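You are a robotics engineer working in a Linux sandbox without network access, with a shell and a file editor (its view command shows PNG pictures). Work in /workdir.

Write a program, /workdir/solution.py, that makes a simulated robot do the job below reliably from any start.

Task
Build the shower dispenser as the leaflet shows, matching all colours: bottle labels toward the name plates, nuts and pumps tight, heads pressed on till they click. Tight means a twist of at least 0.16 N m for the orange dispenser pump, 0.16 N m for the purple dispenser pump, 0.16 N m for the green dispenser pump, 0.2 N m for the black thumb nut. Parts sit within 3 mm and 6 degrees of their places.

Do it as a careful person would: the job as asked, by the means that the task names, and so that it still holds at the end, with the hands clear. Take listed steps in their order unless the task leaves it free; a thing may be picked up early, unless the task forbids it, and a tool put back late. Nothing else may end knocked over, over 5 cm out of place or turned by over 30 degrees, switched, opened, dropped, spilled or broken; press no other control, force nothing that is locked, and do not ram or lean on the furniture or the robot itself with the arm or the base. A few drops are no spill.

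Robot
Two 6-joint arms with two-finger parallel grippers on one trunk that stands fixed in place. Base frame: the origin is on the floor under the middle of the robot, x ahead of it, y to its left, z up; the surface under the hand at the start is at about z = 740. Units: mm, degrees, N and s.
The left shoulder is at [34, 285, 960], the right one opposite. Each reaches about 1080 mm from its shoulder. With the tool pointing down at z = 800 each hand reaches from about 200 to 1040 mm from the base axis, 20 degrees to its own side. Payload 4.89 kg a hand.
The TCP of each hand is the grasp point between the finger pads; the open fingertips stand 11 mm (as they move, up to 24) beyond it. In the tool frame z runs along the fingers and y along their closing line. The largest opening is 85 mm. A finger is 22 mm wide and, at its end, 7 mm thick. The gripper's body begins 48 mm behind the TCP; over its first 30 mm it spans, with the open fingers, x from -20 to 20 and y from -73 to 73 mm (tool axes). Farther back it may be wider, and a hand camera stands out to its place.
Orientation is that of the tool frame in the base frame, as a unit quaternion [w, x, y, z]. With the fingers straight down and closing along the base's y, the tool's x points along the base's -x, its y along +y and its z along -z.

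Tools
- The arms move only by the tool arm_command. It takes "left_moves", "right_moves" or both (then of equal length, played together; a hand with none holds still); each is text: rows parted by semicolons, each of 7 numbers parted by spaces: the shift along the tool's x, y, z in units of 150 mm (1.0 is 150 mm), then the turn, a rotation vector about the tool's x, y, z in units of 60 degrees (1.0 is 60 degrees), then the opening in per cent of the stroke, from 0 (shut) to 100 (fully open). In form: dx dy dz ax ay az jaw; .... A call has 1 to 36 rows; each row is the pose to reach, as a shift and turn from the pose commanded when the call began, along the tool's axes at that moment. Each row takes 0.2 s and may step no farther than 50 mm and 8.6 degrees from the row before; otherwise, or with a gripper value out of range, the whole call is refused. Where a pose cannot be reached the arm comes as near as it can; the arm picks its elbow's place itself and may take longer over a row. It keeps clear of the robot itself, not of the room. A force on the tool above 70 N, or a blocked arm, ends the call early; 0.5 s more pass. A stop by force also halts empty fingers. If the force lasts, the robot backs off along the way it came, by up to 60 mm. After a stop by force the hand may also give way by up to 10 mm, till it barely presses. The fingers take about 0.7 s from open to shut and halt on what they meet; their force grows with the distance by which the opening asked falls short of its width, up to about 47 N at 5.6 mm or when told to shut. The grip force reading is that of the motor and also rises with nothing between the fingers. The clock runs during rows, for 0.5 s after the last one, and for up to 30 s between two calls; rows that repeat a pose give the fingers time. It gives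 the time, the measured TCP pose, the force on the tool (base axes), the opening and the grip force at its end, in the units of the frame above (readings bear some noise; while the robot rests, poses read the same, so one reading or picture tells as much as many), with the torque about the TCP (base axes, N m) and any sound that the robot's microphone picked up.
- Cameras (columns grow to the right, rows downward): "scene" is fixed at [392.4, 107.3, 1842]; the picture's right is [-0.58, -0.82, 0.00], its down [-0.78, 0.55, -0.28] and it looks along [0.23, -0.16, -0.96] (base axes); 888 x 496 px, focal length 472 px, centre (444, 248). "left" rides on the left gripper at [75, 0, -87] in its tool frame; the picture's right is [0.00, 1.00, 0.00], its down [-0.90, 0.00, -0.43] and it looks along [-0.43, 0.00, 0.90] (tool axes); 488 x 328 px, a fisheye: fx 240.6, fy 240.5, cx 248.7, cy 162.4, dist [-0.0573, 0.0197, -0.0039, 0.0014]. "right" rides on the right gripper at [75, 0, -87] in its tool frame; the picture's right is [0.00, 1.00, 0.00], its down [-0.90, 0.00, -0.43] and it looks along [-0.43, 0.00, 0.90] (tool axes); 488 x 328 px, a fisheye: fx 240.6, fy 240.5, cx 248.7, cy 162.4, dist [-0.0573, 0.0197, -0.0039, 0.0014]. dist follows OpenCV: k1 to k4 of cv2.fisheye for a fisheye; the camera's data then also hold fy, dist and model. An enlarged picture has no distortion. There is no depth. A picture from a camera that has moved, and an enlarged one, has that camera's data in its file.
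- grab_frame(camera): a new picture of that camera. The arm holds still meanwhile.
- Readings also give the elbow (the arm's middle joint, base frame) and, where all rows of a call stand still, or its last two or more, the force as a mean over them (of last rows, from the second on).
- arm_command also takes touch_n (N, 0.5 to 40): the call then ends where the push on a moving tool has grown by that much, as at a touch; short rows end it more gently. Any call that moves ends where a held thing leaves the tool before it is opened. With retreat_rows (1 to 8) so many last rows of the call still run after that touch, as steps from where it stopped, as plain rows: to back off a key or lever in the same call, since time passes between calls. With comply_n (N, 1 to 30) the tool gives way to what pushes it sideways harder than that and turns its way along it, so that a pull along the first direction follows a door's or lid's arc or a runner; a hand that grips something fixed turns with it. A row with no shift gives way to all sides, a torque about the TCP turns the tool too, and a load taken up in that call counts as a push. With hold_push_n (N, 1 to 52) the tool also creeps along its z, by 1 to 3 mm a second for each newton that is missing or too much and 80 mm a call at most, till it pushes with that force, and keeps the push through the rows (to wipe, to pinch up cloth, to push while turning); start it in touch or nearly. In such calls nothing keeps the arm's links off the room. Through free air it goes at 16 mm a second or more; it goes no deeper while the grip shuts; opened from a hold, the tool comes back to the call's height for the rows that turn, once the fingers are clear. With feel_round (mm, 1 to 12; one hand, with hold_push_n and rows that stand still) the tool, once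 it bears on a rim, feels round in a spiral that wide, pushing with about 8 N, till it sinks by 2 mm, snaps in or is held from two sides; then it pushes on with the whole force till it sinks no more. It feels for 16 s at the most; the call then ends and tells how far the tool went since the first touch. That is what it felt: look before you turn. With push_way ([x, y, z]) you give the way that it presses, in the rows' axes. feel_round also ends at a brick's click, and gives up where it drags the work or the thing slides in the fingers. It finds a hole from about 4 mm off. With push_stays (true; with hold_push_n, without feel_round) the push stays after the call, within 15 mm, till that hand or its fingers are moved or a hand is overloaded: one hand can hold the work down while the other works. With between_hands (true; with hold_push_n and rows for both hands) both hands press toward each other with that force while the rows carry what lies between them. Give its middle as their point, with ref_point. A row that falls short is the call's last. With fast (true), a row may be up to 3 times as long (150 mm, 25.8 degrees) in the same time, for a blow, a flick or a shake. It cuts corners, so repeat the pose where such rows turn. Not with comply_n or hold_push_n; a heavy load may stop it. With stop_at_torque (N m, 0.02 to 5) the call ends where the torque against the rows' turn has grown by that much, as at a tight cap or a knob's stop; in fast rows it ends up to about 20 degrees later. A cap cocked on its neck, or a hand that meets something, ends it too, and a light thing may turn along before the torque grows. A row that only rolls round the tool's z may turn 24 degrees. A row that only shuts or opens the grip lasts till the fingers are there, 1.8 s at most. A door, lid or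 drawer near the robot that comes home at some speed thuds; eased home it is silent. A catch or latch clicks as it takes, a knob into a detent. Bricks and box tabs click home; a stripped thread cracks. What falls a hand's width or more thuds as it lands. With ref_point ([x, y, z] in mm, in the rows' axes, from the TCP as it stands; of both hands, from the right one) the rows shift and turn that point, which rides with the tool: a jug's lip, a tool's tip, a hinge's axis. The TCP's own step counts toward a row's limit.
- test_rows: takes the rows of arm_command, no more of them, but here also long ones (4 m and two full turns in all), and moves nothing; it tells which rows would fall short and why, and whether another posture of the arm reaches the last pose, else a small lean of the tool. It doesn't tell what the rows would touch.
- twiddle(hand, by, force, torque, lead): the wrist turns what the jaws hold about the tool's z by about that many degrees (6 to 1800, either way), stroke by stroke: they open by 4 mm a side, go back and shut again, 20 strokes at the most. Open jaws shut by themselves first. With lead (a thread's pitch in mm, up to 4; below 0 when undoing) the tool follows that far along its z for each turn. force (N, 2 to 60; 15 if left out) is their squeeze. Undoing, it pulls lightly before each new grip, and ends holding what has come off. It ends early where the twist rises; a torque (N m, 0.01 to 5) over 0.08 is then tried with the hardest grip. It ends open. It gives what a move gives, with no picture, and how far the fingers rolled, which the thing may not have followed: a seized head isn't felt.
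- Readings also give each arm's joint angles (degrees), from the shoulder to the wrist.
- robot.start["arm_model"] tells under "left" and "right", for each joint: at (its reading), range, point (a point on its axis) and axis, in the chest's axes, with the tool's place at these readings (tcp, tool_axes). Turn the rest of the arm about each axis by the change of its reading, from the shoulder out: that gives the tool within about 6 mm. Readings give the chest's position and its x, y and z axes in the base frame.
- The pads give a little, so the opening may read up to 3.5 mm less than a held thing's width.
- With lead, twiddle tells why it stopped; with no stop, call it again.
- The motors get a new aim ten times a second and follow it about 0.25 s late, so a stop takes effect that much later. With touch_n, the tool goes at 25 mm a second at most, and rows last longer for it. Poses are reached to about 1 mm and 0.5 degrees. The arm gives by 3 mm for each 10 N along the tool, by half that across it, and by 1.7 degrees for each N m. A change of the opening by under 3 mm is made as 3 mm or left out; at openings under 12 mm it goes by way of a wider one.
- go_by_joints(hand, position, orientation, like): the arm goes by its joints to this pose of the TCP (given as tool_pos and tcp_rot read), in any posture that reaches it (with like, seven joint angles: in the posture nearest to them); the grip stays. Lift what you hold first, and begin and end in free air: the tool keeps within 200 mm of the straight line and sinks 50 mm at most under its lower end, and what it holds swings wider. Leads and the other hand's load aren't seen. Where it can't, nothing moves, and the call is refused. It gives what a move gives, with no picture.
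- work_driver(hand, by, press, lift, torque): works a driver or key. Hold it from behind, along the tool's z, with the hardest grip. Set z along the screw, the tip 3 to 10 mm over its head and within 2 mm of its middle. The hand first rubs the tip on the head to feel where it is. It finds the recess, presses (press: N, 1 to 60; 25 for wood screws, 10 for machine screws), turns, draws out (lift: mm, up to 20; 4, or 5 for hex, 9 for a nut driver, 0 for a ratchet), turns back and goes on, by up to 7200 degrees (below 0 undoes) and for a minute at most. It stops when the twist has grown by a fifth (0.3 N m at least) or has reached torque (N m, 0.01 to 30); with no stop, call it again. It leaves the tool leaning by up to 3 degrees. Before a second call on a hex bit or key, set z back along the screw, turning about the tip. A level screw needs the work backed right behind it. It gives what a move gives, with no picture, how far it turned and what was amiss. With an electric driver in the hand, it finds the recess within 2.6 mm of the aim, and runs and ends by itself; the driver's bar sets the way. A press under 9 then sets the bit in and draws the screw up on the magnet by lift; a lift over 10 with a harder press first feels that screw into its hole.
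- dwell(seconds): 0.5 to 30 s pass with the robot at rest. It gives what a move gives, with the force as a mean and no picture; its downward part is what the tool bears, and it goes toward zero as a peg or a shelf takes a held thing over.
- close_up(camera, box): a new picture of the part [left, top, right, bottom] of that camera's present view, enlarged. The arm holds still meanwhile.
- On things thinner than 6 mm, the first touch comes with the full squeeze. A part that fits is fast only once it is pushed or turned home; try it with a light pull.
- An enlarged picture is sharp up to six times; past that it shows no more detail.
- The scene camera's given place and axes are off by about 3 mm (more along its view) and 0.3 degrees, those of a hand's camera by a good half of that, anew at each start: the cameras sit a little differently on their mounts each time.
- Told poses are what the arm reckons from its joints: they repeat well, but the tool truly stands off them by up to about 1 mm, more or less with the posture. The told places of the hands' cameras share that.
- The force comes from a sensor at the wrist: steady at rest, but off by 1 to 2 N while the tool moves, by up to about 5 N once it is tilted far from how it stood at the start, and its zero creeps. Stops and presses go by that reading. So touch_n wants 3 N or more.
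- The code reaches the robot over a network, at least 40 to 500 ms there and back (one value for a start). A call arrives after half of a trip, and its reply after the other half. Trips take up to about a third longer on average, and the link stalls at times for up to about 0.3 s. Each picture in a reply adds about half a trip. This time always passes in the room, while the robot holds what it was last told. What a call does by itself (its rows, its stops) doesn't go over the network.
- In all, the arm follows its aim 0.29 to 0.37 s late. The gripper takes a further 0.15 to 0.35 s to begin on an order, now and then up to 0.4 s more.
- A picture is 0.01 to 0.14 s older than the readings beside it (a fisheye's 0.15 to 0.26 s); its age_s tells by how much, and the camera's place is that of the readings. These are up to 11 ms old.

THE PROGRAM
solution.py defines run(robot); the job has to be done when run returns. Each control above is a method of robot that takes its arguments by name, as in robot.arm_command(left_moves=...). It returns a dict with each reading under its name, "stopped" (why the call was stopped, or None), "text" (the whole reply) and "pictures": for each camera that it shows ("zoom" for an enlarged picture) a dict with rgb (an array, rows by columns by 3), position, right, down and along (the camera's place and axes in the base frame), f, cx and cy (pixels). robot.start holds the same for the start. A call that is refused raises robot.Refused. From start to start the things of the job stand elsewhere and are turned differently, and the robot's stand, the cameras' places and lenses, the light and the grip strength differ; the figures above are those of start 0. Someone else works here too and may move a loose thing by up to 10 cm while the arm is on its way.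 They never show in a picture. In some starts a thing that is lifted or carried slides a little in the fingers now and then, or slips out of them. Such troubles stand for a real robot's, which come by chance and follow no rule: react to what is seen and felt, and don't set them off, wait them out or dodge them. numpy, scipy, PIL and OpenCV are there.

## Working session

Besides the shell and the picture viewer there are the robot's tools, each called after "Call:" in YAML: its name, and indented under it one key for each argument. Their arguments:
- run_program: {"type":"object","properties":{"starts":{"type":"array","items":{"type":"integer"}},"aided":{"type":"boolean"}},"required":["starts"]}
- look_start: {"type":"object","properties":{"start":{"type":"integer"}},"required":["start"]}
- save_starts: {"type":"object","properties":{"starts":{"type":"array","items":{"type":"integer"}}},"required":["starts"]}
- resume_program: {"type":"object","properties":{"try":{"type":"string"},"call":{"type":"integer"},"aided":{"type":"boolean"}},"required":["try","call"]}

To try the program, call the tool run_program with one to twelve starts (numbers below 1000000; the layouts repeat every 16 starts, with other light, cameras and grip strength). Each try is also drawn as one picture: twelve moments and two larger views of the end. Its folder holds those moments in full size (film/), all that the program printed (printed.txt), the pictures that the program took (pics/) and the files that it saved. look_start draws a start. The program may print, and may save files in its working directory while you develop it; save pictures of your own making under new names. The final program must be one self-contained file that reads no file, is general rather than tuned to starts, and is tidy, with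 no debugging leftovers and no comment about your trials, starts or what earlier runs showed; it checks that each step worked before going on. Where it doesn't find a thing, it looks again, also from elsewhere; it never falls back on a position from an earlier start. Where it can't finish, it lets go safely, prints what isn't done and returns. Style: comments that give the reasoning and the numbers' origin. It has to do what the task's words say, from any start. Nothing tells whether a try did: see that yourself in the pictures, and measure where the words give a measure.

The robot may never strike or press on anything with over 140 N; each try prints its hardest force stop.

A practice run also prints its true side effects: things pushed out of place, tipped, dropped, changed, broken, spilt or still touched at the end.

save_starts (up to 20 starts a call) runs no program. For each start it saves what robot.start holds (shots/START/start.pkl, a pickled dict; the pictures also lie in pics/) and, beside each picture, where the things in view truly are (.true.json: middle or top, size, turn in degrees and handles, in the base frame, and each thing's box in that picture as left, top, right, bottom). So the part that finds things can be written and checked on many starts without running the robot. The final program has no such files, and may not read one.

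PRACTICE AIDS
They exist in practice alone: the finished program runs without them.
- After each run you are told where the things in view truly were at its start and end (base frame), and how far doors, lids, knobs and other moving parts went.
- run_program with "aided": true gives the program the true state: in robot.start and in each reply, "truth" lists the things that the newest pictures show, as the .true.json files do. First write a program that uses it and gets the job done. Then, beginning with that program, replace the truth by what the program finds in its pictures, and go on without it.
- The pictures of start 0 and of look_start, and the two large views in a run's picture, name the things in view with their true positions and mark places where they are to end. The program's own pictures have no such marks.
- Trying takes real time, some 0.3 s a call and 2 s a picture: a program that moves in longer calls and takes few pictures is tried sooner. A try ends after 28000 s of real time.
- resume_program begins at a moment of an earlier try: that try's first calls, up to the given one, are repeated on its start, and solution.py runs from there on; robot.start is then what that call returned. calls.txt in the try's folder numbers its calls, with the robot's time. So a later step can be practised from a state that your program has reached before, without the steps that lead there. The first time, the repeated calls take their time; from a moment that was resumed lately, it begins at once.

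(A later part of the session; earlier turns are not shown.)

```bash
cd /workdir/dev; cat src/60_bench.py
```

```text
# ---------------------------------------------------------------------------------------------
# The bench: what is where, and the looking that it takes to know
# ---------------------------------------------------------------------------------------------

KIT = {(shape, colour): 1 for shape in (BOTTLE, PUMP, HEAD) for colour in COLOURS}
KIT.update({(SPACER, None): 2, (BAR, None): 1, (NUT, "black"): 2})
HOLDERS = {SPACER: PEGS_AT, BAR: [BAR_AT], PUMP: RACK_SEATS}
TABLE_HEIGHT = 740.0  # as described; the hand cameras measure it

# Tool poses over the board for the left hand, mirrored for the right: x, y, z, yaw and lean.
# Turning the hand shows how its camera is turned and shifted, leaning it how far forward it sits.
CALIBRATION_POSES = [((-130, 0, 210), 0, (0, 0, 0)), ((-30, 40, 210), -90, (0, 0, 0)),
                     ((-30, -40, 210), 90, (0, 0, 0)), ((0, 130, 190), 0, (-30, 0, 0)),
                     ((-130, 0, 180), 90, (0, -30, 0))]
# Wide views: two that cover a half of the table, then those that see behind the rack, into the
# far corners and past whatever stands in the way.
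SURVEY_POSES = [((-10, 150, 340), 0, (0, 12, 0)), ((-10, 400, 340), 0, (0, 12, 0))]
FURTHER_POSES = [((190, 290, 250), 0, (0, 0, 0)), ((-60, 0, 280), 0, (0, 0, 0)),
                 ((150, 430, 260), 90, (15, 0, 0)), ((-80, 430, 280), 0, (25, 0, 0)),
                 ((120, 60, 230), 0, (0, -10, 0)), ((-160, 270, 230), 0, (0, -15, 0)),
                 ((220, 420, 260), 0, (10, -20, 0))]


def ball(middle, radius):
    return middle + radius * np.vstack([np.eye(3), -np.eye(3), np.zeros(3)])


class Bench:
    def __init__(self, robot):
        self.robot = robot
        self.arms = [Arm(robot, "left"), Arm(robot, "right")]
        self.board = self.leaflet = self.bracket = self.colours = None
        self.loose, self.fitted = [], {}
        self.surveyed = False

    # -- The map ------------------------------------------------------------------------------

    @property
    def floor(self):
        return self.board[2, 3]

    @property
    def levels(self):
        return self.floor, self.floor - BOARD_THICK

    def ground(self):
        return [Thing(BOARD, self.board), Thing(TABLE, self.board)]

    def others(self, without=None):
        things = [Thing(WOODWORK, self.board), Thing(WALLS, self.board), self.leaflet, self.bracket,
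                  *self.loose, *self.fitted.values()]
        return [thing for thing in things if thing is not without]

    def of_kind(self, shape, colour):
        return [t for t in self.loose if t.shape is shape and t.colour == colour]

    def missing(self):
        known = collections.Counter((t.shape, t.colour) for t in [*self.loose, *self.fitted.values()])
        return [kind for kind, count in KIT.items() if known[kind] < count]

    def replace(self, old, new):
        self.loose = [t for t in self.loose if t is not old] + ([new] if new else [])
        return new

    # -- Getting about ------------------------------------------------------------------------

    @staticmethod
    def parking(arm):
        """High, beside the trunk: out of the other arm's way and of the scene camera's."""
        return tool_down((330, 370 * arm.sign, 1100))

    def nearest_arm(self, point):
        return self.arms[int(point[1] < self.board[1, 3])]

    def park(self, arm):
        if norm(arm.T[:3, 3] - self.parking(arm)[:3, 3]) > 20:
            self.travel(arm, self.parking(arm), alone=False)

    def travel(self, arm, goal, opening=FULL_OPEN, load=None, alone=True):
        """Takes the hand to a pose, with the other arm out of the way."""
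        if alone:
            self.park(self.arms[arm is self.arms[0]])
        way = self.way_to(arm, goal, opening, load)
        if way is None and arm.way_in:  # out of a tight spot by the way it came
            back, arm.way_in = arm.way_in[::-1], []
            arm.go(*back)
            way = self.way_to(arm, goal, opening, load)
        if way is None:
            arm.mishaps.append(goal)
            raise Trouble(f"no way for the {arm.side} arm")
        arm.way_in = []
        if load is None:
            arm.go(*way, opening=opening)
            arm.way_in = way[-2:]
        else:  # a load stays up, to be let down by touch
            arm.go(*way[:-1])
            arm.way_in = way[-2:-1]

    def way_to(self, arm, goal, opening, load):
        """The corners of a clear way, if need be by the parking place; or None."""
        obstacles = Obstacles(self.ground() + self.others())
        openings = (arm.width, opening if load is None else arm.width)
        for stops in ([goal], [self.parking(arm), goal]):
            legs = [route(arm, obstacles, self.floor, a, b, openings, load) for a, b in zip([arm.T] + stops, stops)]
            if all(legs):
                return [T for _, corners in legs for T in corners]
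        return None

    def over_board(self, arm, place, yaw, lean):
        mirror = vec(1, arm.sign, 1)
        return self.board @ tool_down(mirror * place, yaw * arm.sign, mirror * lean * arm.sign)

    def viewpoint(self, arm, points, screens, earlier, facing):
        """A tool pose from which the camera sees some points unhidden, and from a new side."""
        middle, radius = points.mean(0), np.linalg.norm(points - points.mean(0), axis=1).max()
        obstacles = Obstacles(self.ground() + self.others())
        screens = [t for t in screens if Obstacles([t]).gaps(middle[None], 250.0)[0] < 250]
        points, spread = points[::len(points) // 40 + 1], min(13, 3 + radius / 8)
        yaw_now = yaw_and_lean(arm.T)[0]

        def sides():
            for azimuth, zenith in itertools.product(range(0, 360, 30), (15, 28, 42, 58)):
                way = turn(azimuth * Z) @ turn(zenith * Y) @ Z
                # The fingertips are 100 mm under the camera, and are to clear a standing bottle.
                eye = middle + way * max(175 + 1.6 * radius, (self.floor + 245 - middle[2]) / way[2])
                apart = min([norm(swing(way, unit(e - middle))) for e in earlier] + [50])
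                yield (0.3 * abs(zenith - 28) + (50 - apart)
                       + (0 if facing is None else 200 * max(0, 0.45 - way @ facing))), eye

        def sight_lines(eye):
            entry = np.min([t.entry(eye, points - eye) for t in screens] + [np.full(len(points), np.inf)], 0)
            yield 100 * np.mean(entry < 0.99) + 15 * np.mean(np.isfinite(entry)), eye

        def stances(eye):
            way = unit(middle - eye)
            for yaw, lean in itertools.product(range(-135, 136, 45), (0, 0.5, 1)):
                R = tool_down(eye, yaw, lean * swing(-Z, way))[:3, :3]
                x, y, z = way @ R
                ahead, aside = np.degrees(np.arctan2([-x, abs(y)], z))
                T = pose(eye - R @ CAMERA[:3, 3], R)
                # Between -13 and 37 degrees from the tool's axis no finger is in the picture.
                if -12 + spread < ahead < 37 - spread and aside < 33 and arm.reaches(T):
                    effort = abs(yaw - yaw_now) / 12 + norm(T[:3, 3] - arm.T[:3, 3]) / 50 + 14 * lean
                    yield effort + arm.dislike(T), T

        def has_room(T):
            if min(obstacles.hand_gap(T, FULL_OPEN), obstacles.arm_gap(arm, T)) > 18:
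                yield 0, T

        T = cheapest(sides(), sight_lines, stances, has_room, patience=300)
        if T is None:
            raise Trouble("no place to look from")
        return T

    def study(self, arm, points, subject=None, earlier=(), count=2, facing=None):
        """Adds close views of some points, which belong to the subject if that is on the map."""
        views, screens = list(earlier), self.others(subject)
        middle, radius = points.mean(0), np.linalg.norm(points - points.mean(0), axis=1).max()
        for _ in range(count):
            self.travel(arm, self.viewpoint(arm, points, screens, [v.eye for v in views], facing))
            views.append(arm.look(ball(middle, radius + 28)).behind(screens + self.ground()))
        return views

    # -- First bearings -----------------------------------------------------------------------

    def take_bearings(self):
        for arm in self.arms:
            arm.go(at_height(arm.T, max(arm.T[2, 3], 1040)), self.parking(arm), opening=FULL_OPEN)
        scene = View(self.robot.grab_frame(camera="scene")["pictures"]["scene"], Camera())
        self.board = find_board(scene, TABLE_HEIGHT + BOARD_THICK)
        for arm in self.arms:
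            if self.board is None:
                arm.go(tool_down((540, 100 * arm.sign, 1250)))
                wide = arm.look(np.array([(x, y, TABLE_HEIGHT) for x in (400, 950) for y in (-600, 600)]))
                self.board = find_board(wide, TABLE_HEIGHT + BOARD_THICK)
                arm.go(self.parking(arm))
        if self.board is None:
            raise Trouble("the parts board is not to be seen")
        self.leaflet = find_leaflet(scene, self.board)
        self.bracket = Thing(BRACKET, self.board @ pose(BRACKET_AT))
        levels = [self.calibrate(arm) for arm in self.arms]
        self.board = at_height(self.board, np.mean(levels))
        self.bracket = self.bracket.at(at_height(self.bracket.T, self.floor))

    def calibrate(self, arm):
        """Learns a hand camera's errors on the bar and the bracket; gives the board's level."""
        views = []
        for stance in CALIBRATION_POSES:
            self.travel(arm, self.over_board(arm, *stance))
            corners = [(x, y, z) for x, z in ((-135, 20), (95, 0), (45, 125)) for y in (-140, 140)]
            views.append(arm.look(apply(self.board, corners)).behind([]))
        both = Thing(Shape([BOARD.blocks[0]], [BAR.marks + BAR_AT, BRACKET.marks + BRACKET_AT], slice(0)), self.board)
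        both = fit(slide(both, views, (24, 24, 0), 2)[0], views, LEVEL, (5, 4, 3))
        bar, bracket = Thing(BAR, both.T @ pose(BAR_AT)), Thing(BRACKET, both.T @ pose(BRACKET_AT))
        bar, = calibrate([bar], views, arm.camera, (4, 3, 2, 1.5))
        bracket = slide(bracket.at(at_height(bracket.T, bar.T[2, 3] - BAR_AT[2])), views, (4, 4, 0), 0.5)[0]
        bar, bracket = calibrate([bar, bracket], views, arm.camera, (1.5, 1.2, 1, 1, 1))
        if support(bracket, views) < 0.5:
            raise Trouble("the bracket is not to be seen")
        self.bracket, self.board = bracket, bracket.T @ pose(-BRACKET_AT)
        bare = apply(self.board, [(x, y, 0) for x in range(-60, -10, 5) for y in range(-120, 121, 10)])
        arm.camera.tint = np.median(np.vstack([sample(v.chroma, v.project(bare)[None])[0] for v in views]), axis=0)
        self.colours = plate_colours(bracket, views[0])
        return self.floor

    # -- Finding parts ------------------------------------------------------------------------

    def at_rest(self, thing, views):
        """Sets a thing exactly upright, if it is nearly so on the board, the table or its holder."""
        T = thing.T
        if thing.shape in (SPACER, BAR) and T[2, 2] < 0:  # these are the same either way up
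            T = T @ pose(2 * thing.shape.bulk, turn(180 * Y))
        levels = self.floor + vec(0, -BOARD_THICK, *[at[2] for at in HOLDERS.get(thing.shape, [])])
        level = levels[np.abs(levels - T[2, 3]).argmin()]
        if tilt_of(T) > 4 or abs(level - T[2, 3]) > 3.5:
            return thing.at(T)
        return fit(thing.at(upright((*T[:2, 3], level), yaw_of(T))), views, ON_TABLE, (1.5, 1, 1))

    def measure(self, arm, thing):
        """Looks closely at a loose thing and updates the map; None if it is not there."""
        views = self.study(arm, thing.points, thing)
        found = None
        if not thing.colour or self.in_holder(thing):
            guess = fit(slide(thing, views, (6, 6, 0), 1.0)[0], views, FREE, CLOSING_IN[2:])
            found = guess if plain_to_see(guess, views) else None
        found = found or recognise(thing.shape, thing.colour, views, thing.middle, self.levels)
        found = self.replace(thing, found and self.at_rest(found, views))
        if found and found.shape is BOTTLE:
            found = self.replace(found, self.turned_to_label(arm, found, views))
        return found

    def in_holder(self, thing):
        return any(norm(apply(self.board, at) - thing.T[:3, 3]) < 8 for at in HOLDERS.get(thing.shape, []))

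    def turned_to_label(self, arm, bottle, views):
        """The same bottle, with its frame's x on the side that bears the label."""
        for attempt in range(4):
            signs = label_signs(bottle, views)
            open_sides = [k for k in range(4) if signs[k] is None]
            best = max(range(4), key=lambda k: signs[k] or 0)
            if (signs[best] or 0) > 0.2 or len(open_sides) == 1:
                quarter = best if (signs[best] or 0) > 0.2 else open_sides[0]
                return bottle.at(bottle.T @ upright((0, 0, 0), 90 * quarter))
            normals = [bottle.T[:3, :3] @ turn(90 * k * Z) @ X for k in open_sides or range(4)]
            normals = [n for n in normals if n[2] > -0.7]
            views = self.study(arm, bottle.points, bottle, views, 1, normals[attempt % len(normals)])
        raise Trouble(f"the {bottle.colour} bottle's label is not to be seen")

    def wide_view(self, arm, stance):
        """A view of the table from a stance, drawn in toward the shoulder if out of reach."""
        T, obstacles = self.over_board(arm, *stance), Obstacles(self.others())
        for _ in range(12):
            if arm.reaches(T) and min(obstacles.hand_gap(T, FULL_OPEN), obstacles.arm_gap(arm, T)) > 20:
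                break
            T = shifted(T, 20 * unit(vec(1, 1, 0) * (self.board[:3, 3] + (-400, 200 * arm.sign, 0) - T[:3, 3])))
        self.travel(arm, T)
        corners = [(x, y, 350) for x in (-300, 140) for y in (-230, 230)]
        return arm.look(apply(arm.T, corners))

    def sightings(self, view):
        """Patches of colour on the table that no known thing explains: (area, colour, point)."""
        scale = float(view.scale(view.on_level(view.centre, self.floor)))
        x, y, _ = np.moveaxis(apply(inverse(self.board), view.on_level(view.pixels(), self.floor - BOARD_THICK)), 2, 0)
        blind, found = view.draw(view.hand, 5) | (x < TABLE_FRONT + 6) | (x > 500) | (abs(y) > TABLE_SIDE - 40), []
        for colour in sorted({colour for _, colour in self.missing() if colour}):
            alike = [t for t in self.others() if t.shape is not WALLS and (
                colour == "black" or t.colour == colour or t.shape is LEAFLET_ROOM
                or t.shape is (WOODWORK if colour == "orange" else None))]
            plates = [] if len(self.fitted) > 5 else [Thing(Shape(BRACKET.blocks[3:4]), self.bracket.T)]
            for uv, area, mask in view.blobs(colour, scale, blind | view.draw(alike + plates, 3 + 3 * scale)):
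                point = view.on_level(uv, self.floor + (45 if area > 1500 else 5))
                merit = nut_likeness(view, mask, point) if colour == "black" else area - 60
                found.append((merit, colour, point))
        return found

    def examine(self, colour, point, large):
        """Looks closely at a sighting, and puts what it is on the map."""
        arm = self.nearest_arm(point)
        views = self.study(arm, ball(point, 65 if large else 25))
        for shape in (BOTTLE, NUT, HEAD, PUMP):
            if (shape, colour) in self.missing():
                thing = recognise(shape, colour, views, point, self.levels)
                if thing and all(norm(thing.middle - t.middle) > 12 for t in self.others()):
                    self.loose.append(self.at_rest(thing, views))
                    return

    def check_holders(self, views):
        """Puts on the map the spacers, bar and pumps that are in their holders."""
        for shape, places in HOLDERS.items():
            for place in places:
                T = self.board @ pose(place)
                colours = [colour for s, colour in self.missing() if s is shape]
                if not colours or any(norm(t.T[:3, 3] - T[:3, 3]) < 15 for t in self.loose):
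                    continue
                if shape is PUMP:
                    paints = {c: max(paint_on(Thing(PUMP, T, c), v) or 0 for v in views) for c in COLOURS}
                    # The rack's wood has something of orange, so the other colours go first.
                    colour = max(paints, key=lambda c: paints[c] * (0.3 if c == "orange" else 1))
                    if colour not in colours:
                        continue
                self.loose.append(Thing(shape, T, colour if shape is PUMP else None))
                if self.surveyed:  # by now it may well be empty
                    self.measure(self.nearest_arm(T[:3, 3]), self.loose[-1])

    def follow_up(self, views, tried):
        """Examines what these views show of the missing parts, the largest first."""
        for thing in self.loose:
            paints = [paint_on(thing, v.behind(self.others(thing))) for v in views if thing.colour]
            if max((p for p in paints if p is not None), default=1) < 0.1:
                self.replace(thing, None)
        while True:
            fresh = [s for view in views for s in self.sightings(view)
                     if s[0] > 0 and all(s[1] != colour or norm(s[2] - point) > 25 for colour, point in tried)]
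            if not fresh:
                return
            merit, colour, point = max(fresh, key=lambda s: s[0])
            tried.append((colour, point))
            try:
                self.examine(colour, point, merit > 1500)
            except Trouble as trouble:
                print("passing over a sighting:", trouble)

    def survey(self, wanted=()):
        """Looks the table over; goes on from further places while a wanted kind is missing."""
        views = [self.wide_view(arm, stance) for arm in self.arms[::-1] for stance in SURVEY_POSES]
        self.check_holders(views)
        self.surveyed = True
        self.follow_up(views, [])
        for stance, arm in itertools.product(FURTHER_POSES, self.arms[::-1]):
            if all(self.of_kind(*kind) for kind in wanted):
                break
            self.follow_up([self.wide_view(arm, stance)], [])

    def locate(self, shape, colour, near):
        """The loose part of a kind that is nearest to a point, freshly measured."""
        for searched in (False, False, True):
            if not self.of_kind(shape, colour):
                self.survey([(shape, colour)])
                searched = True
            thing = min(self.of_kind(shape, colour), key=lambda t: norm(t.middle - near), default=None)
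            thing = thing and self.measure(self.nearest_arm(thing.middle), thing)
            if thing:
                return thing
            if searched:
                break
        raise Trouble("it is not to be found")
```

```bash
cd /workdir/dev; cat src/70_job.py
```

```text
# ---------------------------------------------------------------------------------------------
# Handling the parts
# ---------------------------------------------------------------------------------------------

TOUCH = 5.0  # N; the force reading is off by up to 2 N while the tool moves
# A nut or a pump meets its thread this far over its seat, and a head its catch.
STAND_OFF = {NUT: 7.0, PUMP: 6.0, HEAD: 6.0}
# Pitch, and the twist to reach: the 0.2 and 0.16 N m asked for, with 40 % in hand.
THREADS = {NUT: (1.25, 0.28), PUMP: (3.0, 0.23)}
# The turns about its axis that leave a part the same; the others are round.
ALIKE = {BOTTLE: (0,), HEAD: (0,), BAR: (0, 180)}
# How far the hand may lean on a part that it fits.
LEANS = {BOTTLE: 30, SPACER: 75, BAR: 15, NUT: 0, PUMP: 75, HEAD: 15}
# Where to try again when a part comes down on a rim: two rings, a chamfer's width apart.
RETRIES = [r * turn(a * Z) @ X for r, step in ((1.4, 60), (2.8, 36)) for a in range(0, 360, step)]

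# seat is the part's pose in the bracket's frame; mate names the step whose part it goes on.
Step = collections.namedtuple("Step", "name shape colour seat mate")


def stages(colours):
    """The leaflet's steps. The heights add up from the parts' sizes."""
    bays, studs = list(zip(colours, BAY_Y)), list(zip(("left", "right"), STUD_Y))
    return [
        [Step(f"{c} bottle", BOTTLE, c, upright((0, y, 5), 180), None) for c, y in bays],
        [Step(f"{side} spacer", SPACER, None, upright((0, y, 5)), None) for side, y in studs[::-1]],
        [Step("lock bar", BAR, None, upright((0, 0, 100)), None)],
        [Step(f"{side} nut", NUT, "black", upright((0, y, 108)), None) for side, y in studs],
        [Step(f"{c} pump", PUMP, c, upright((0, y, 113)), f"{c} bottle") for c, y in bays],
        [Step(f"{c} head", HEAD, c, upright((0, y, 138), 180), f"{c} pump") for c, y in bays],
    ]


class Hold:
    """A part in a hand."""

    def __init__(self, arm, thing, grip):
        self.arm, self.thing, self.grip = arm, thing, grip
        # The pads have drawn the part to the middle and squared it; the rest is as it lay.
        seen, planned = inverse(arm.T) @ thing.T, inverse(grip.G)
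        self.part = pose(planned[:3, 3] + (seen - planned)[:3, 3] * (1, 0, 1), planned[:3, :3])
        self.sighted = None  # the part's pose in the hand as the camera has it

    @property
    def firm(self):
        """The opening may read 3.5 mm under a held part's width."""
        return -4 < self.arm.width - self.grip.width < 3

    def check(self):
        if not self.firm:
            raise Trouble(f"the fingers stand at {self.arm.width:.1f} mm, not on the part")

    def watch(self):
        """Looks whether the part has slid or swung between the pads since the last look."""
        self.check()
        T = self.arm.T
        thing = self.thing.at(T @ (self.part if self.sighted is None else self.sighted))
        views = [self.arm.look(ball(thing.middle, thing.shape.radius + 14)).behind([])]
        pads = apply(T, (tip_reach(self.grip.width) - 6) * Z)
        if self.sighted is None:
            self.sighted = inverse(T) @ fit(thing, views, ways_to_slip(thing, T, pads), (1.5, 1, 1, 0.8)).T
        else:
            slip = inverse(T) @ after_slip(thing, views, T, pads).T @ inverse(self.sighted)
            self.part, self.sighted = slip @ self.part, slip @ self.sighted

    def tool_for(self, goal):
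        return goal @ inverse(self.part)

    @property
    def load(self):
        return apply(self.part, self.thing.shape.skin)


class Job:
    def __init__(self, robot):
        self.bench = Bench(robot)
        self.hold = None
        self.done = set()

    # -- Picking up and putting down ----------------------------------------------------------

    def plan(self, thing, pinches, lean, goals, to_side=False):
        bench = self.bench
        ground, others = bench.ground(), bench.others(thing)
        obstacles = Obstacles(ground + others)
        things = [thing]
        if thing.shape is SPACER and tilt_of(thing.T) > 45:  # either end may become the top
            things.append(thing.at(thing.T @ pose(2 * SPACER.bulk, turn(180 * Y))))
        options = [(cost, (t, grip)) for t in things
                   for cost, grip in grips(t, obstacles, pinches, range(-lean, lean + 1, 15), to_side)]
        return plan_move(bench.arms, ground, others, bench.floor, options, goals)

    def pick(self, plan, listed):
        """Takes the thing as planned; listed is its entry on the map."""
        bench, (arm, thing, grip, opening, _) = self.bench, plan
        bench.travel(arm, backed_off(thing.T @ grip.G, grip.back), opening)
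        # A last look: someone may have moved it while the arm was on its way.
        view = arm.look(ball(thing.middle, thing.shape.radius + 16)).behind(bench.others(listed))
        seen = fit(slide(thing, [view], (3, 3, 0), 0.6)[0], [view], ON_TABLE, (1.5, 1, 1, 0.8))
        painted = paint_on(seen, view) if thing.colour else None
        if support(seen, [view]) < 0.4 or (painted is not None and painted < 0.3):
            bench.replace(listed, None)
            raise Trouble("it is no longer there")
        self.reach_in(arm, seen.T @ grip.G, grip.back)
        bench.replace(listed, None)
        arm.set_jaw(0)
        self.hold = Hold(arm, seen, grip)
        if not self.hold.firm:
            arm.mishaps.append(arm.T)
        self.hold.watch()

    @staticmethod
    def reach_in(arm, T, back):
        """Takes the open fingers round a part, ready to stop if they meet anything."""
        arm.go(backed_off(T, back))
        arm.move(T, touch_n=TOUCH)
        if norm(arm.T[:3, 3] - T[:3, 3]) > 2.5:
            arm.mishaps.append(T)
            arm.go(backed_off(T, back))
            raise Trouble("the fingers did not get round it")

    def carry(self, goal):
        """Takes the held part to over its goal."""
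        hold = self.hold
        self.bench.travel(hold.arm, hold.tool_for(goal), load=hold.load)
        hold.watch()

    def lower(self, goal, reach=4.0):
        """Lets the held part down till it touches; gives its height over the goal."""
        arm, T = self.hold.arm, self.hold.tool_for(goal)
        arm.go(at_height(T, max(arm.T[2, 3], T[2, 3])))
        if arm.T[2, 3] < T[2, 3] + 12 or arm.move(shifted(T, 10 * Z), touch_n=TOUCH):
            arm.move(shifted(T, -reach * Z), step=1.5, touch_n=TOUCH)
        self.hold.check()
        return arm.T[2, 3] - T[2, 3]

    def let_go(self):
        hold, self.hold = self.hold, None
        hold.arm.set_jaw(max(hold.grip.width, hold.arm.width) + LET_GO)
        hold.arm.go(backed_off(hold.arm.T, hold.grip.back))

    def put_down(self, goal):
        self.carry(goal)
        self.lower(goal, reach=8)
        self.bench.loose.append(self.hold.thing.at(self.hold.arm.T @ self.hold.part))
        self.let_go()

    def insert(self, goal):
        """Lets the held part down into its place, trying round it if it lands on a rim."""
        arm = self.hold.arm
        for aside in [np.zeros(3)] + RETRIES:
            if self.lower(shifted(goal, aside)) < 3.0:
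                return
            arm.go(shifted(arm.T, 4 * Z))
            self.hold.watch()
        raise Trouble("it does not go in")

    def free_spots(self, thing):
        """Places on the board with room round them, the roomiest and nearest first."""
        bench = self.bench
        spots = apply(bench.board, [(x, side * y, 0) for x in (-110, -60, -10)
                                    for y in range(170, 340, 40) for side in (1, -1)])
        room = Obstacles(bench.others(thing)).gaps(spots + 20 * Z, 90.0)
        costs = 90 - room + np.linalg.norm(spots - thing.middle, axis=1) / 10
        return spots[np.argsort(costs)[:3]]

    def rearrange(self, thing):
        """Stands a part up at a free spot, or else lays it there so that that can be done next."""
        spots, pinches = self.free_spots(thing), PINCHES[thing.shape]

        def goals(grip):
            R = turn(swing(grip.up, Z))
            R = turn(-heading(R @ (Z if grip.up[2] == 0 else X)) * Z) @ R
            for (rank, spot), yaw in itertools.product(enumerate(spots), range(0, 360, 30)):
                # A part with its top toward the robot is taken with the hand leaning that way.
                away = abs(yaw - 180) / 6 if grip.up[2] == 0 else 0
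                yield 4 * rank + away, resting(thing.shape, turn(yaw * Z) @ R, spot, spot[2])

        plan = thing.shape is not PUMP and self.plan(thing, pinches, 165, goals)
        plan = plan or self.plan(thing, pinches, 165, goals, to_side=True)
        if not plan:
            raise Trouble("there is no room to take it")
        self.pick(plan, thing)
        self.put_down(plan.goal)

    def recover(self):
        """Frees the hand after a step has failed: what it still holds is set down."""
        hold = self.hold
        if hold is None:
            return
        if hold.firm:
            home = hold.thing.T
            if hold.thing.shape is SPACER:  # its peg is as hard to hit as its stud
                home = upright(self.free_spots(hold.thing)[0], yaw_of(hold.arm.T @ hold.part))
            with contextlib.suppress(Trouble):
                return self.put_down(home)
        if self.hold:
            with contextlib.suppress(Trouble):
                if hold.firm:  # no way home: down to whatever lies under it
                    drop = apply(hold.arm.T, hold.load)[:, 2].min() - self.bench.floor + BOARD_THICK
                    hold.arm.move(shifted(hold.arm.T, -drop * Z), touch_n=TOUCH)
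            with contextlib.suppress(Trouble):
                self.let_go()
        # Till a lost part is on the map again, the hand might run into it.
        kind = hold.thing.shape, hold.thing.colour
        if kind in self.bench.missing():
            with contextlib.suppress(Trouble):
                self.bench.survey([kind])

    # -- Fitting ------------------------------------------------------------------------------

    def measure_seat(self, arm, step):
        """Where a part has to go, as this arm sees it."""
        bench = self.bench
        nominal = bench.bracket.T @ step.seat
        mate = bench.fitted.get(step.mate, bench.bracket)
        whole = step.shape in (BOTTLE, BAR)
        top = apply(bench.bracket.T, (*step.seat[:2, 3], max(STUD_TOP, step.seat[2, 3]) - 2))
        views = bench.study(arm, mate.points if whole else ball(top, 8), mate)
        ways = ON_TABLE if whole else FREE[:, :2]
        seen = fit(slide(mate, views, (3, 3, 0), 0.5)[0], views, ways, (1.2, 1, 0.8, 0.8))
        if support(seen, views) < 0.4:
            raise Trouble("its place is not to be seen")
        if whole:
            bench.bracket = seen
        if step.mate:
            return pose((*seen.T[:2, 3], nominal[2, 3]), nominal[:3, :3])
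        return seen.T @ step.seat

    def place(self, step):
        """Takes a part to its place, and keeps hold of it.

        False if it lay so badly that it has only been set down better.
        """
        bench = self.bench
        nominal = bench.bracket.T @ step.seat
        thing = bench.locate(step.shape, step.colour, nominal[:3, 3])
        stand_off = STAND_OFF.get(step.shape, 0) * Z
        spins = [upright((0, 0, 0), a) for a in ALIKE.get(step.shape, range(0, 360, 30))]
        pinches = [pinch for pinch in PINCHES[step.shape] if pinch.cost == 0]
        plan = self.plan(thing, pinches, LEANS[step.shape],
                         lambda grip: [(0, shifted(nominal, stand_off) @ spin) for spin in spins])
        if not plan:
            self.rearrange(thing)
            return False
        seat = self.measure_seat(plan.arm, step)
        goal = seat @ inverse(nominal) @ plan.goal
        self.pick(plan, thing)
        self.carry(goal)
        self.insert(goal)
        bench.fitted[step.name] = Thing(step.shape, seat, step.colour)
        return True

    def stance_over(self, step, height, opening, yaws=(0, -45, 45, -90, 90)):
        """An arm and an upright tool pose, with the fingertips this high on a fitted part."""
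        bench = self.bench
        part = bench.fitted[step.name]
        obstacles = Obstacles(bench.others(part))
        tcp = part.T[:3, 3] + (height + tip_reach(opening)) * Z
        stances = [(arm, tool_down(tcp, yaw)) for arm in bench.arms for yaw in yaws]
        stances = [(arm, T) for arm, T in stances
                   if arm.reaches(shifted(T, 45 * Z)) and obstacles.hand_gap(T, opening + LET_GO) > 1]
        if not stances:
            raise Trouble("no hand gets at it")
        return min(stances, key=lambda s: norm(s[0].T[:3, 3] - tcp) + abs(s[0].solve(s[1]).roll)
                   + 10 * s[0].dislike(s[1]))

    def regrip(self, step, height, **options):
        """Puts the open fingers upright round a part that stands this far over its seat."""
        pinch = PINCHES[step.shape][0]
        arm, T = self.stance_over(step, height + 3.5, pinch.width, **options)
        grip = Grip(inverse(shifted(self.bench.fitted[step.name].T, height * Z)) @ T, pinch.width, Z, 45)
        self.bench.travel(arm, backed_off(T, grip.back), pinch.width + LET_GO)
        self.reach_in(arm, T, grip.back)
        self.hold = Hold(arm, self.bench.fitted[step.name].at(T @ inverse(grip.G)), grip)

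    def twiddle(self, by, lead, **options):
        """Turns what the hand is round; gives the degrees that the fingers rolled."""
        arm = self.hold.arm
        arm.call("twiddle", hand=arm.side, by=by, force=15, lead=lead, **options)
        arm.jaw = min(arm.width, FULL_OPEN)
        rolled = re.search(r"fingers rolled: (-?[\d.]+)", arm.text)
        return float(rolled[1]) if rolled else 0.0

    def tighten(self, step, height):
        """Screws a nut or pump down till the twist is reached."""
        lead, torque = THREADS[step.shape]
        hold = self.hold
        if hold:
            tips = apply(inverse(hold.part), tip_reach(hold.grip.width) * Z)
            if tilt_of(hold.part) < 176 or norm(tips[:2]) > 2 or tips[2] > 7:
                self.let_go()  # the wrist has to turn about the part's axis, with a full grip
        if not self.hold:
            self.regrip(step, height)
        left = 1.6 * 360 * STAND_OFF[step.shape] / lead
        while left > 0:
            left -= max(self.twiddle(1800, lead, torque=torque), 200)
            if "rose to the torque" in self.hold.arm.text:
                return self.let_go()
            if self.hold.arm.stopped:
                break
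        self.let_go()
        raise Trouble("it does not get tight")

    @staticmethod
    def push(arm, forces):
        """Presses down harder and harder; True as soon as it clicks."""
        arm.heard = ""
        for force in forces:
            arm.play([(arm.T, arm.jaw)] * 8, hold_push_n=force, push_way=(-arm.T[2, :3]).tolist())
            if "snap" in arm.heard:
                return True
        return False

    def press(self, step, height):
        """Presses a head on till it clicks.

        The grip keeps it straight, but slides at about 25 N; the rest is for the shut fingertips.
        """
        if self.hold:
            clicked = self.push(self.hold.arm, [16])
            self.let_go()
            if clicked:
                return
        arm, T = self.stance_over(step, HEAD.points[:, 2].max() + height, 0)
        self.bench.travel(arm, shifted(T, 15 * Z), opening=0)
        arm.move(shifted(T, -5 * Z), step=2.0, touch_n=TOUCH)
        self.push(arm, (22, 30, 38, 46, 52))
        arm.go(shifted(T, 25 * Z))

    def align(self, step, height, turned):
        """Turns a head back on its stem, with less twist than would loosen the pump."""
        yaw = yaw_of(self.bench.fitted[step.name].T) + turned
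        self.regrip(step, height, yaws=[yaw + a + b for a in (0, 180) for b in (0, -20, 20)])
        arm = self.hold.arm
        arm.set_jaw(0)
        self.hold.check()
        arm.move(pose(arm.T[:3, 3], turn(-turned * Z) @ arm.T[:3, :3]), stop_at_torque=0.12)
        self.let_go()

    def inspect(self, step):
        """Looks at a fitted part; gives its height over its seat and how far it is turned.

        A part that is not there, or askew, is taken off the list of fitted ones.
        """
        bench = self.bench
        part = bench.fitted[step.name]
        views = bench.study(bench.nearest_arm(part.middle), part.points, part)
        guesses = [part.at(part.T @ upright(up * Z, yaw)) for up in np.arange(0, STAND_OFF.get(step.shape, 0) + 3, 2)
                   for yaw in ((0, -12, 12) if step.shape is HEAD else (0,))]
        seen = max((fit(g, views, FREE, CLOSING_IN[2:]) for g in guesses), key=lambda g: support(g, views))
        if not plain_to_see(seen, views):
            seen = recognise(step.shape, step.colour, views, part.middle, [part.T[2, 3], *bench.levels])
        if seen is None:
            del bench.fitted[step.name]
            raise Trouble("it is not in its place")
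        off = inverse(part.T) @ seen.T
        high, turned = off[2, 3], yaw_of(off) if step.shape in ALIKE else 0.0
        faces = step.shape is not BOTTLE or max(s or 0 for s in label_signs(seen, views)[1:]) < 0.2
        if (norm(off[:2, 3]) > 2.8 or tilt_of(off) > 5 or not faces
                or (step.shape not in STAND_OFF and (high > 2.8 or abs(turned) > 5))):
            del bench.fitted[step.name]
            bench.loose.append(seen)
            raise Trouble("it sits askew")
        return high, turned

    def fit_part(self, step):
        """One attempt at a step, from wherever an earlier one has left the part."""
        if step.name in self.bench.fitted:
            height, turned = self.inspect(step)
        elif self.place(step):
            height, turned = STAND_OFF.get(step.shape, 0), 0.0
        else:
            return
        if step.shape in THREADS:
            self.tighten(step, height)
        elif step.shape is HEAD:
            if abs(turned) > 3:
                self.align(step, height, turned)
            if height > 1.5:
                self.press(step, height)
        elif self.hold:
            self.let_go()
        height, turned = self.inspect(step)
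        if height > 2.5 or abs(turned) > 4.5:
            raise Trouble(f"it stands {height:.1f} mm high and is turned by {turned:.0f} degrees")
        self.done.add(step.name)

    def do_stage(self, stage):
        """Fits a stage's parts, whose order is free. True if all are done."""
        pending = collections.deque(stage)
        for _ in range(3 * len(stage) + 4):
            step = pending[0]
            try:
                self.fit_part(step)
            except Trouble as trouble:
                print(f"{step.name}: {trouble}")
                self.recover()
                pending.rotate(-1)
            if step.name in self.done:
                pending.popleft()
            if not pending:
                return True
        return False

    def build(self):
        self.bench.take_bearings()
        self.bench.survey([(BOTTLE, colour) for colour in COLOURS])
        all(self.do_stage(stage) for stage in stages(self.bench.colours))


def run(robot):
    job = Job(robot)
    try:
        job.build()
    except Trouble as trouble:
        print(trouble)
    for arm in job.bench.arms:
        with contextlib.suppress(Trouble):
            job.bench.park(arm)
    undone = [step.name for stage in stages(COLOURS) for step in stage if step.name not in job.done]
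    print("Not done: " + ", ".join(undone) if undone else "The dispenser is built.")
```

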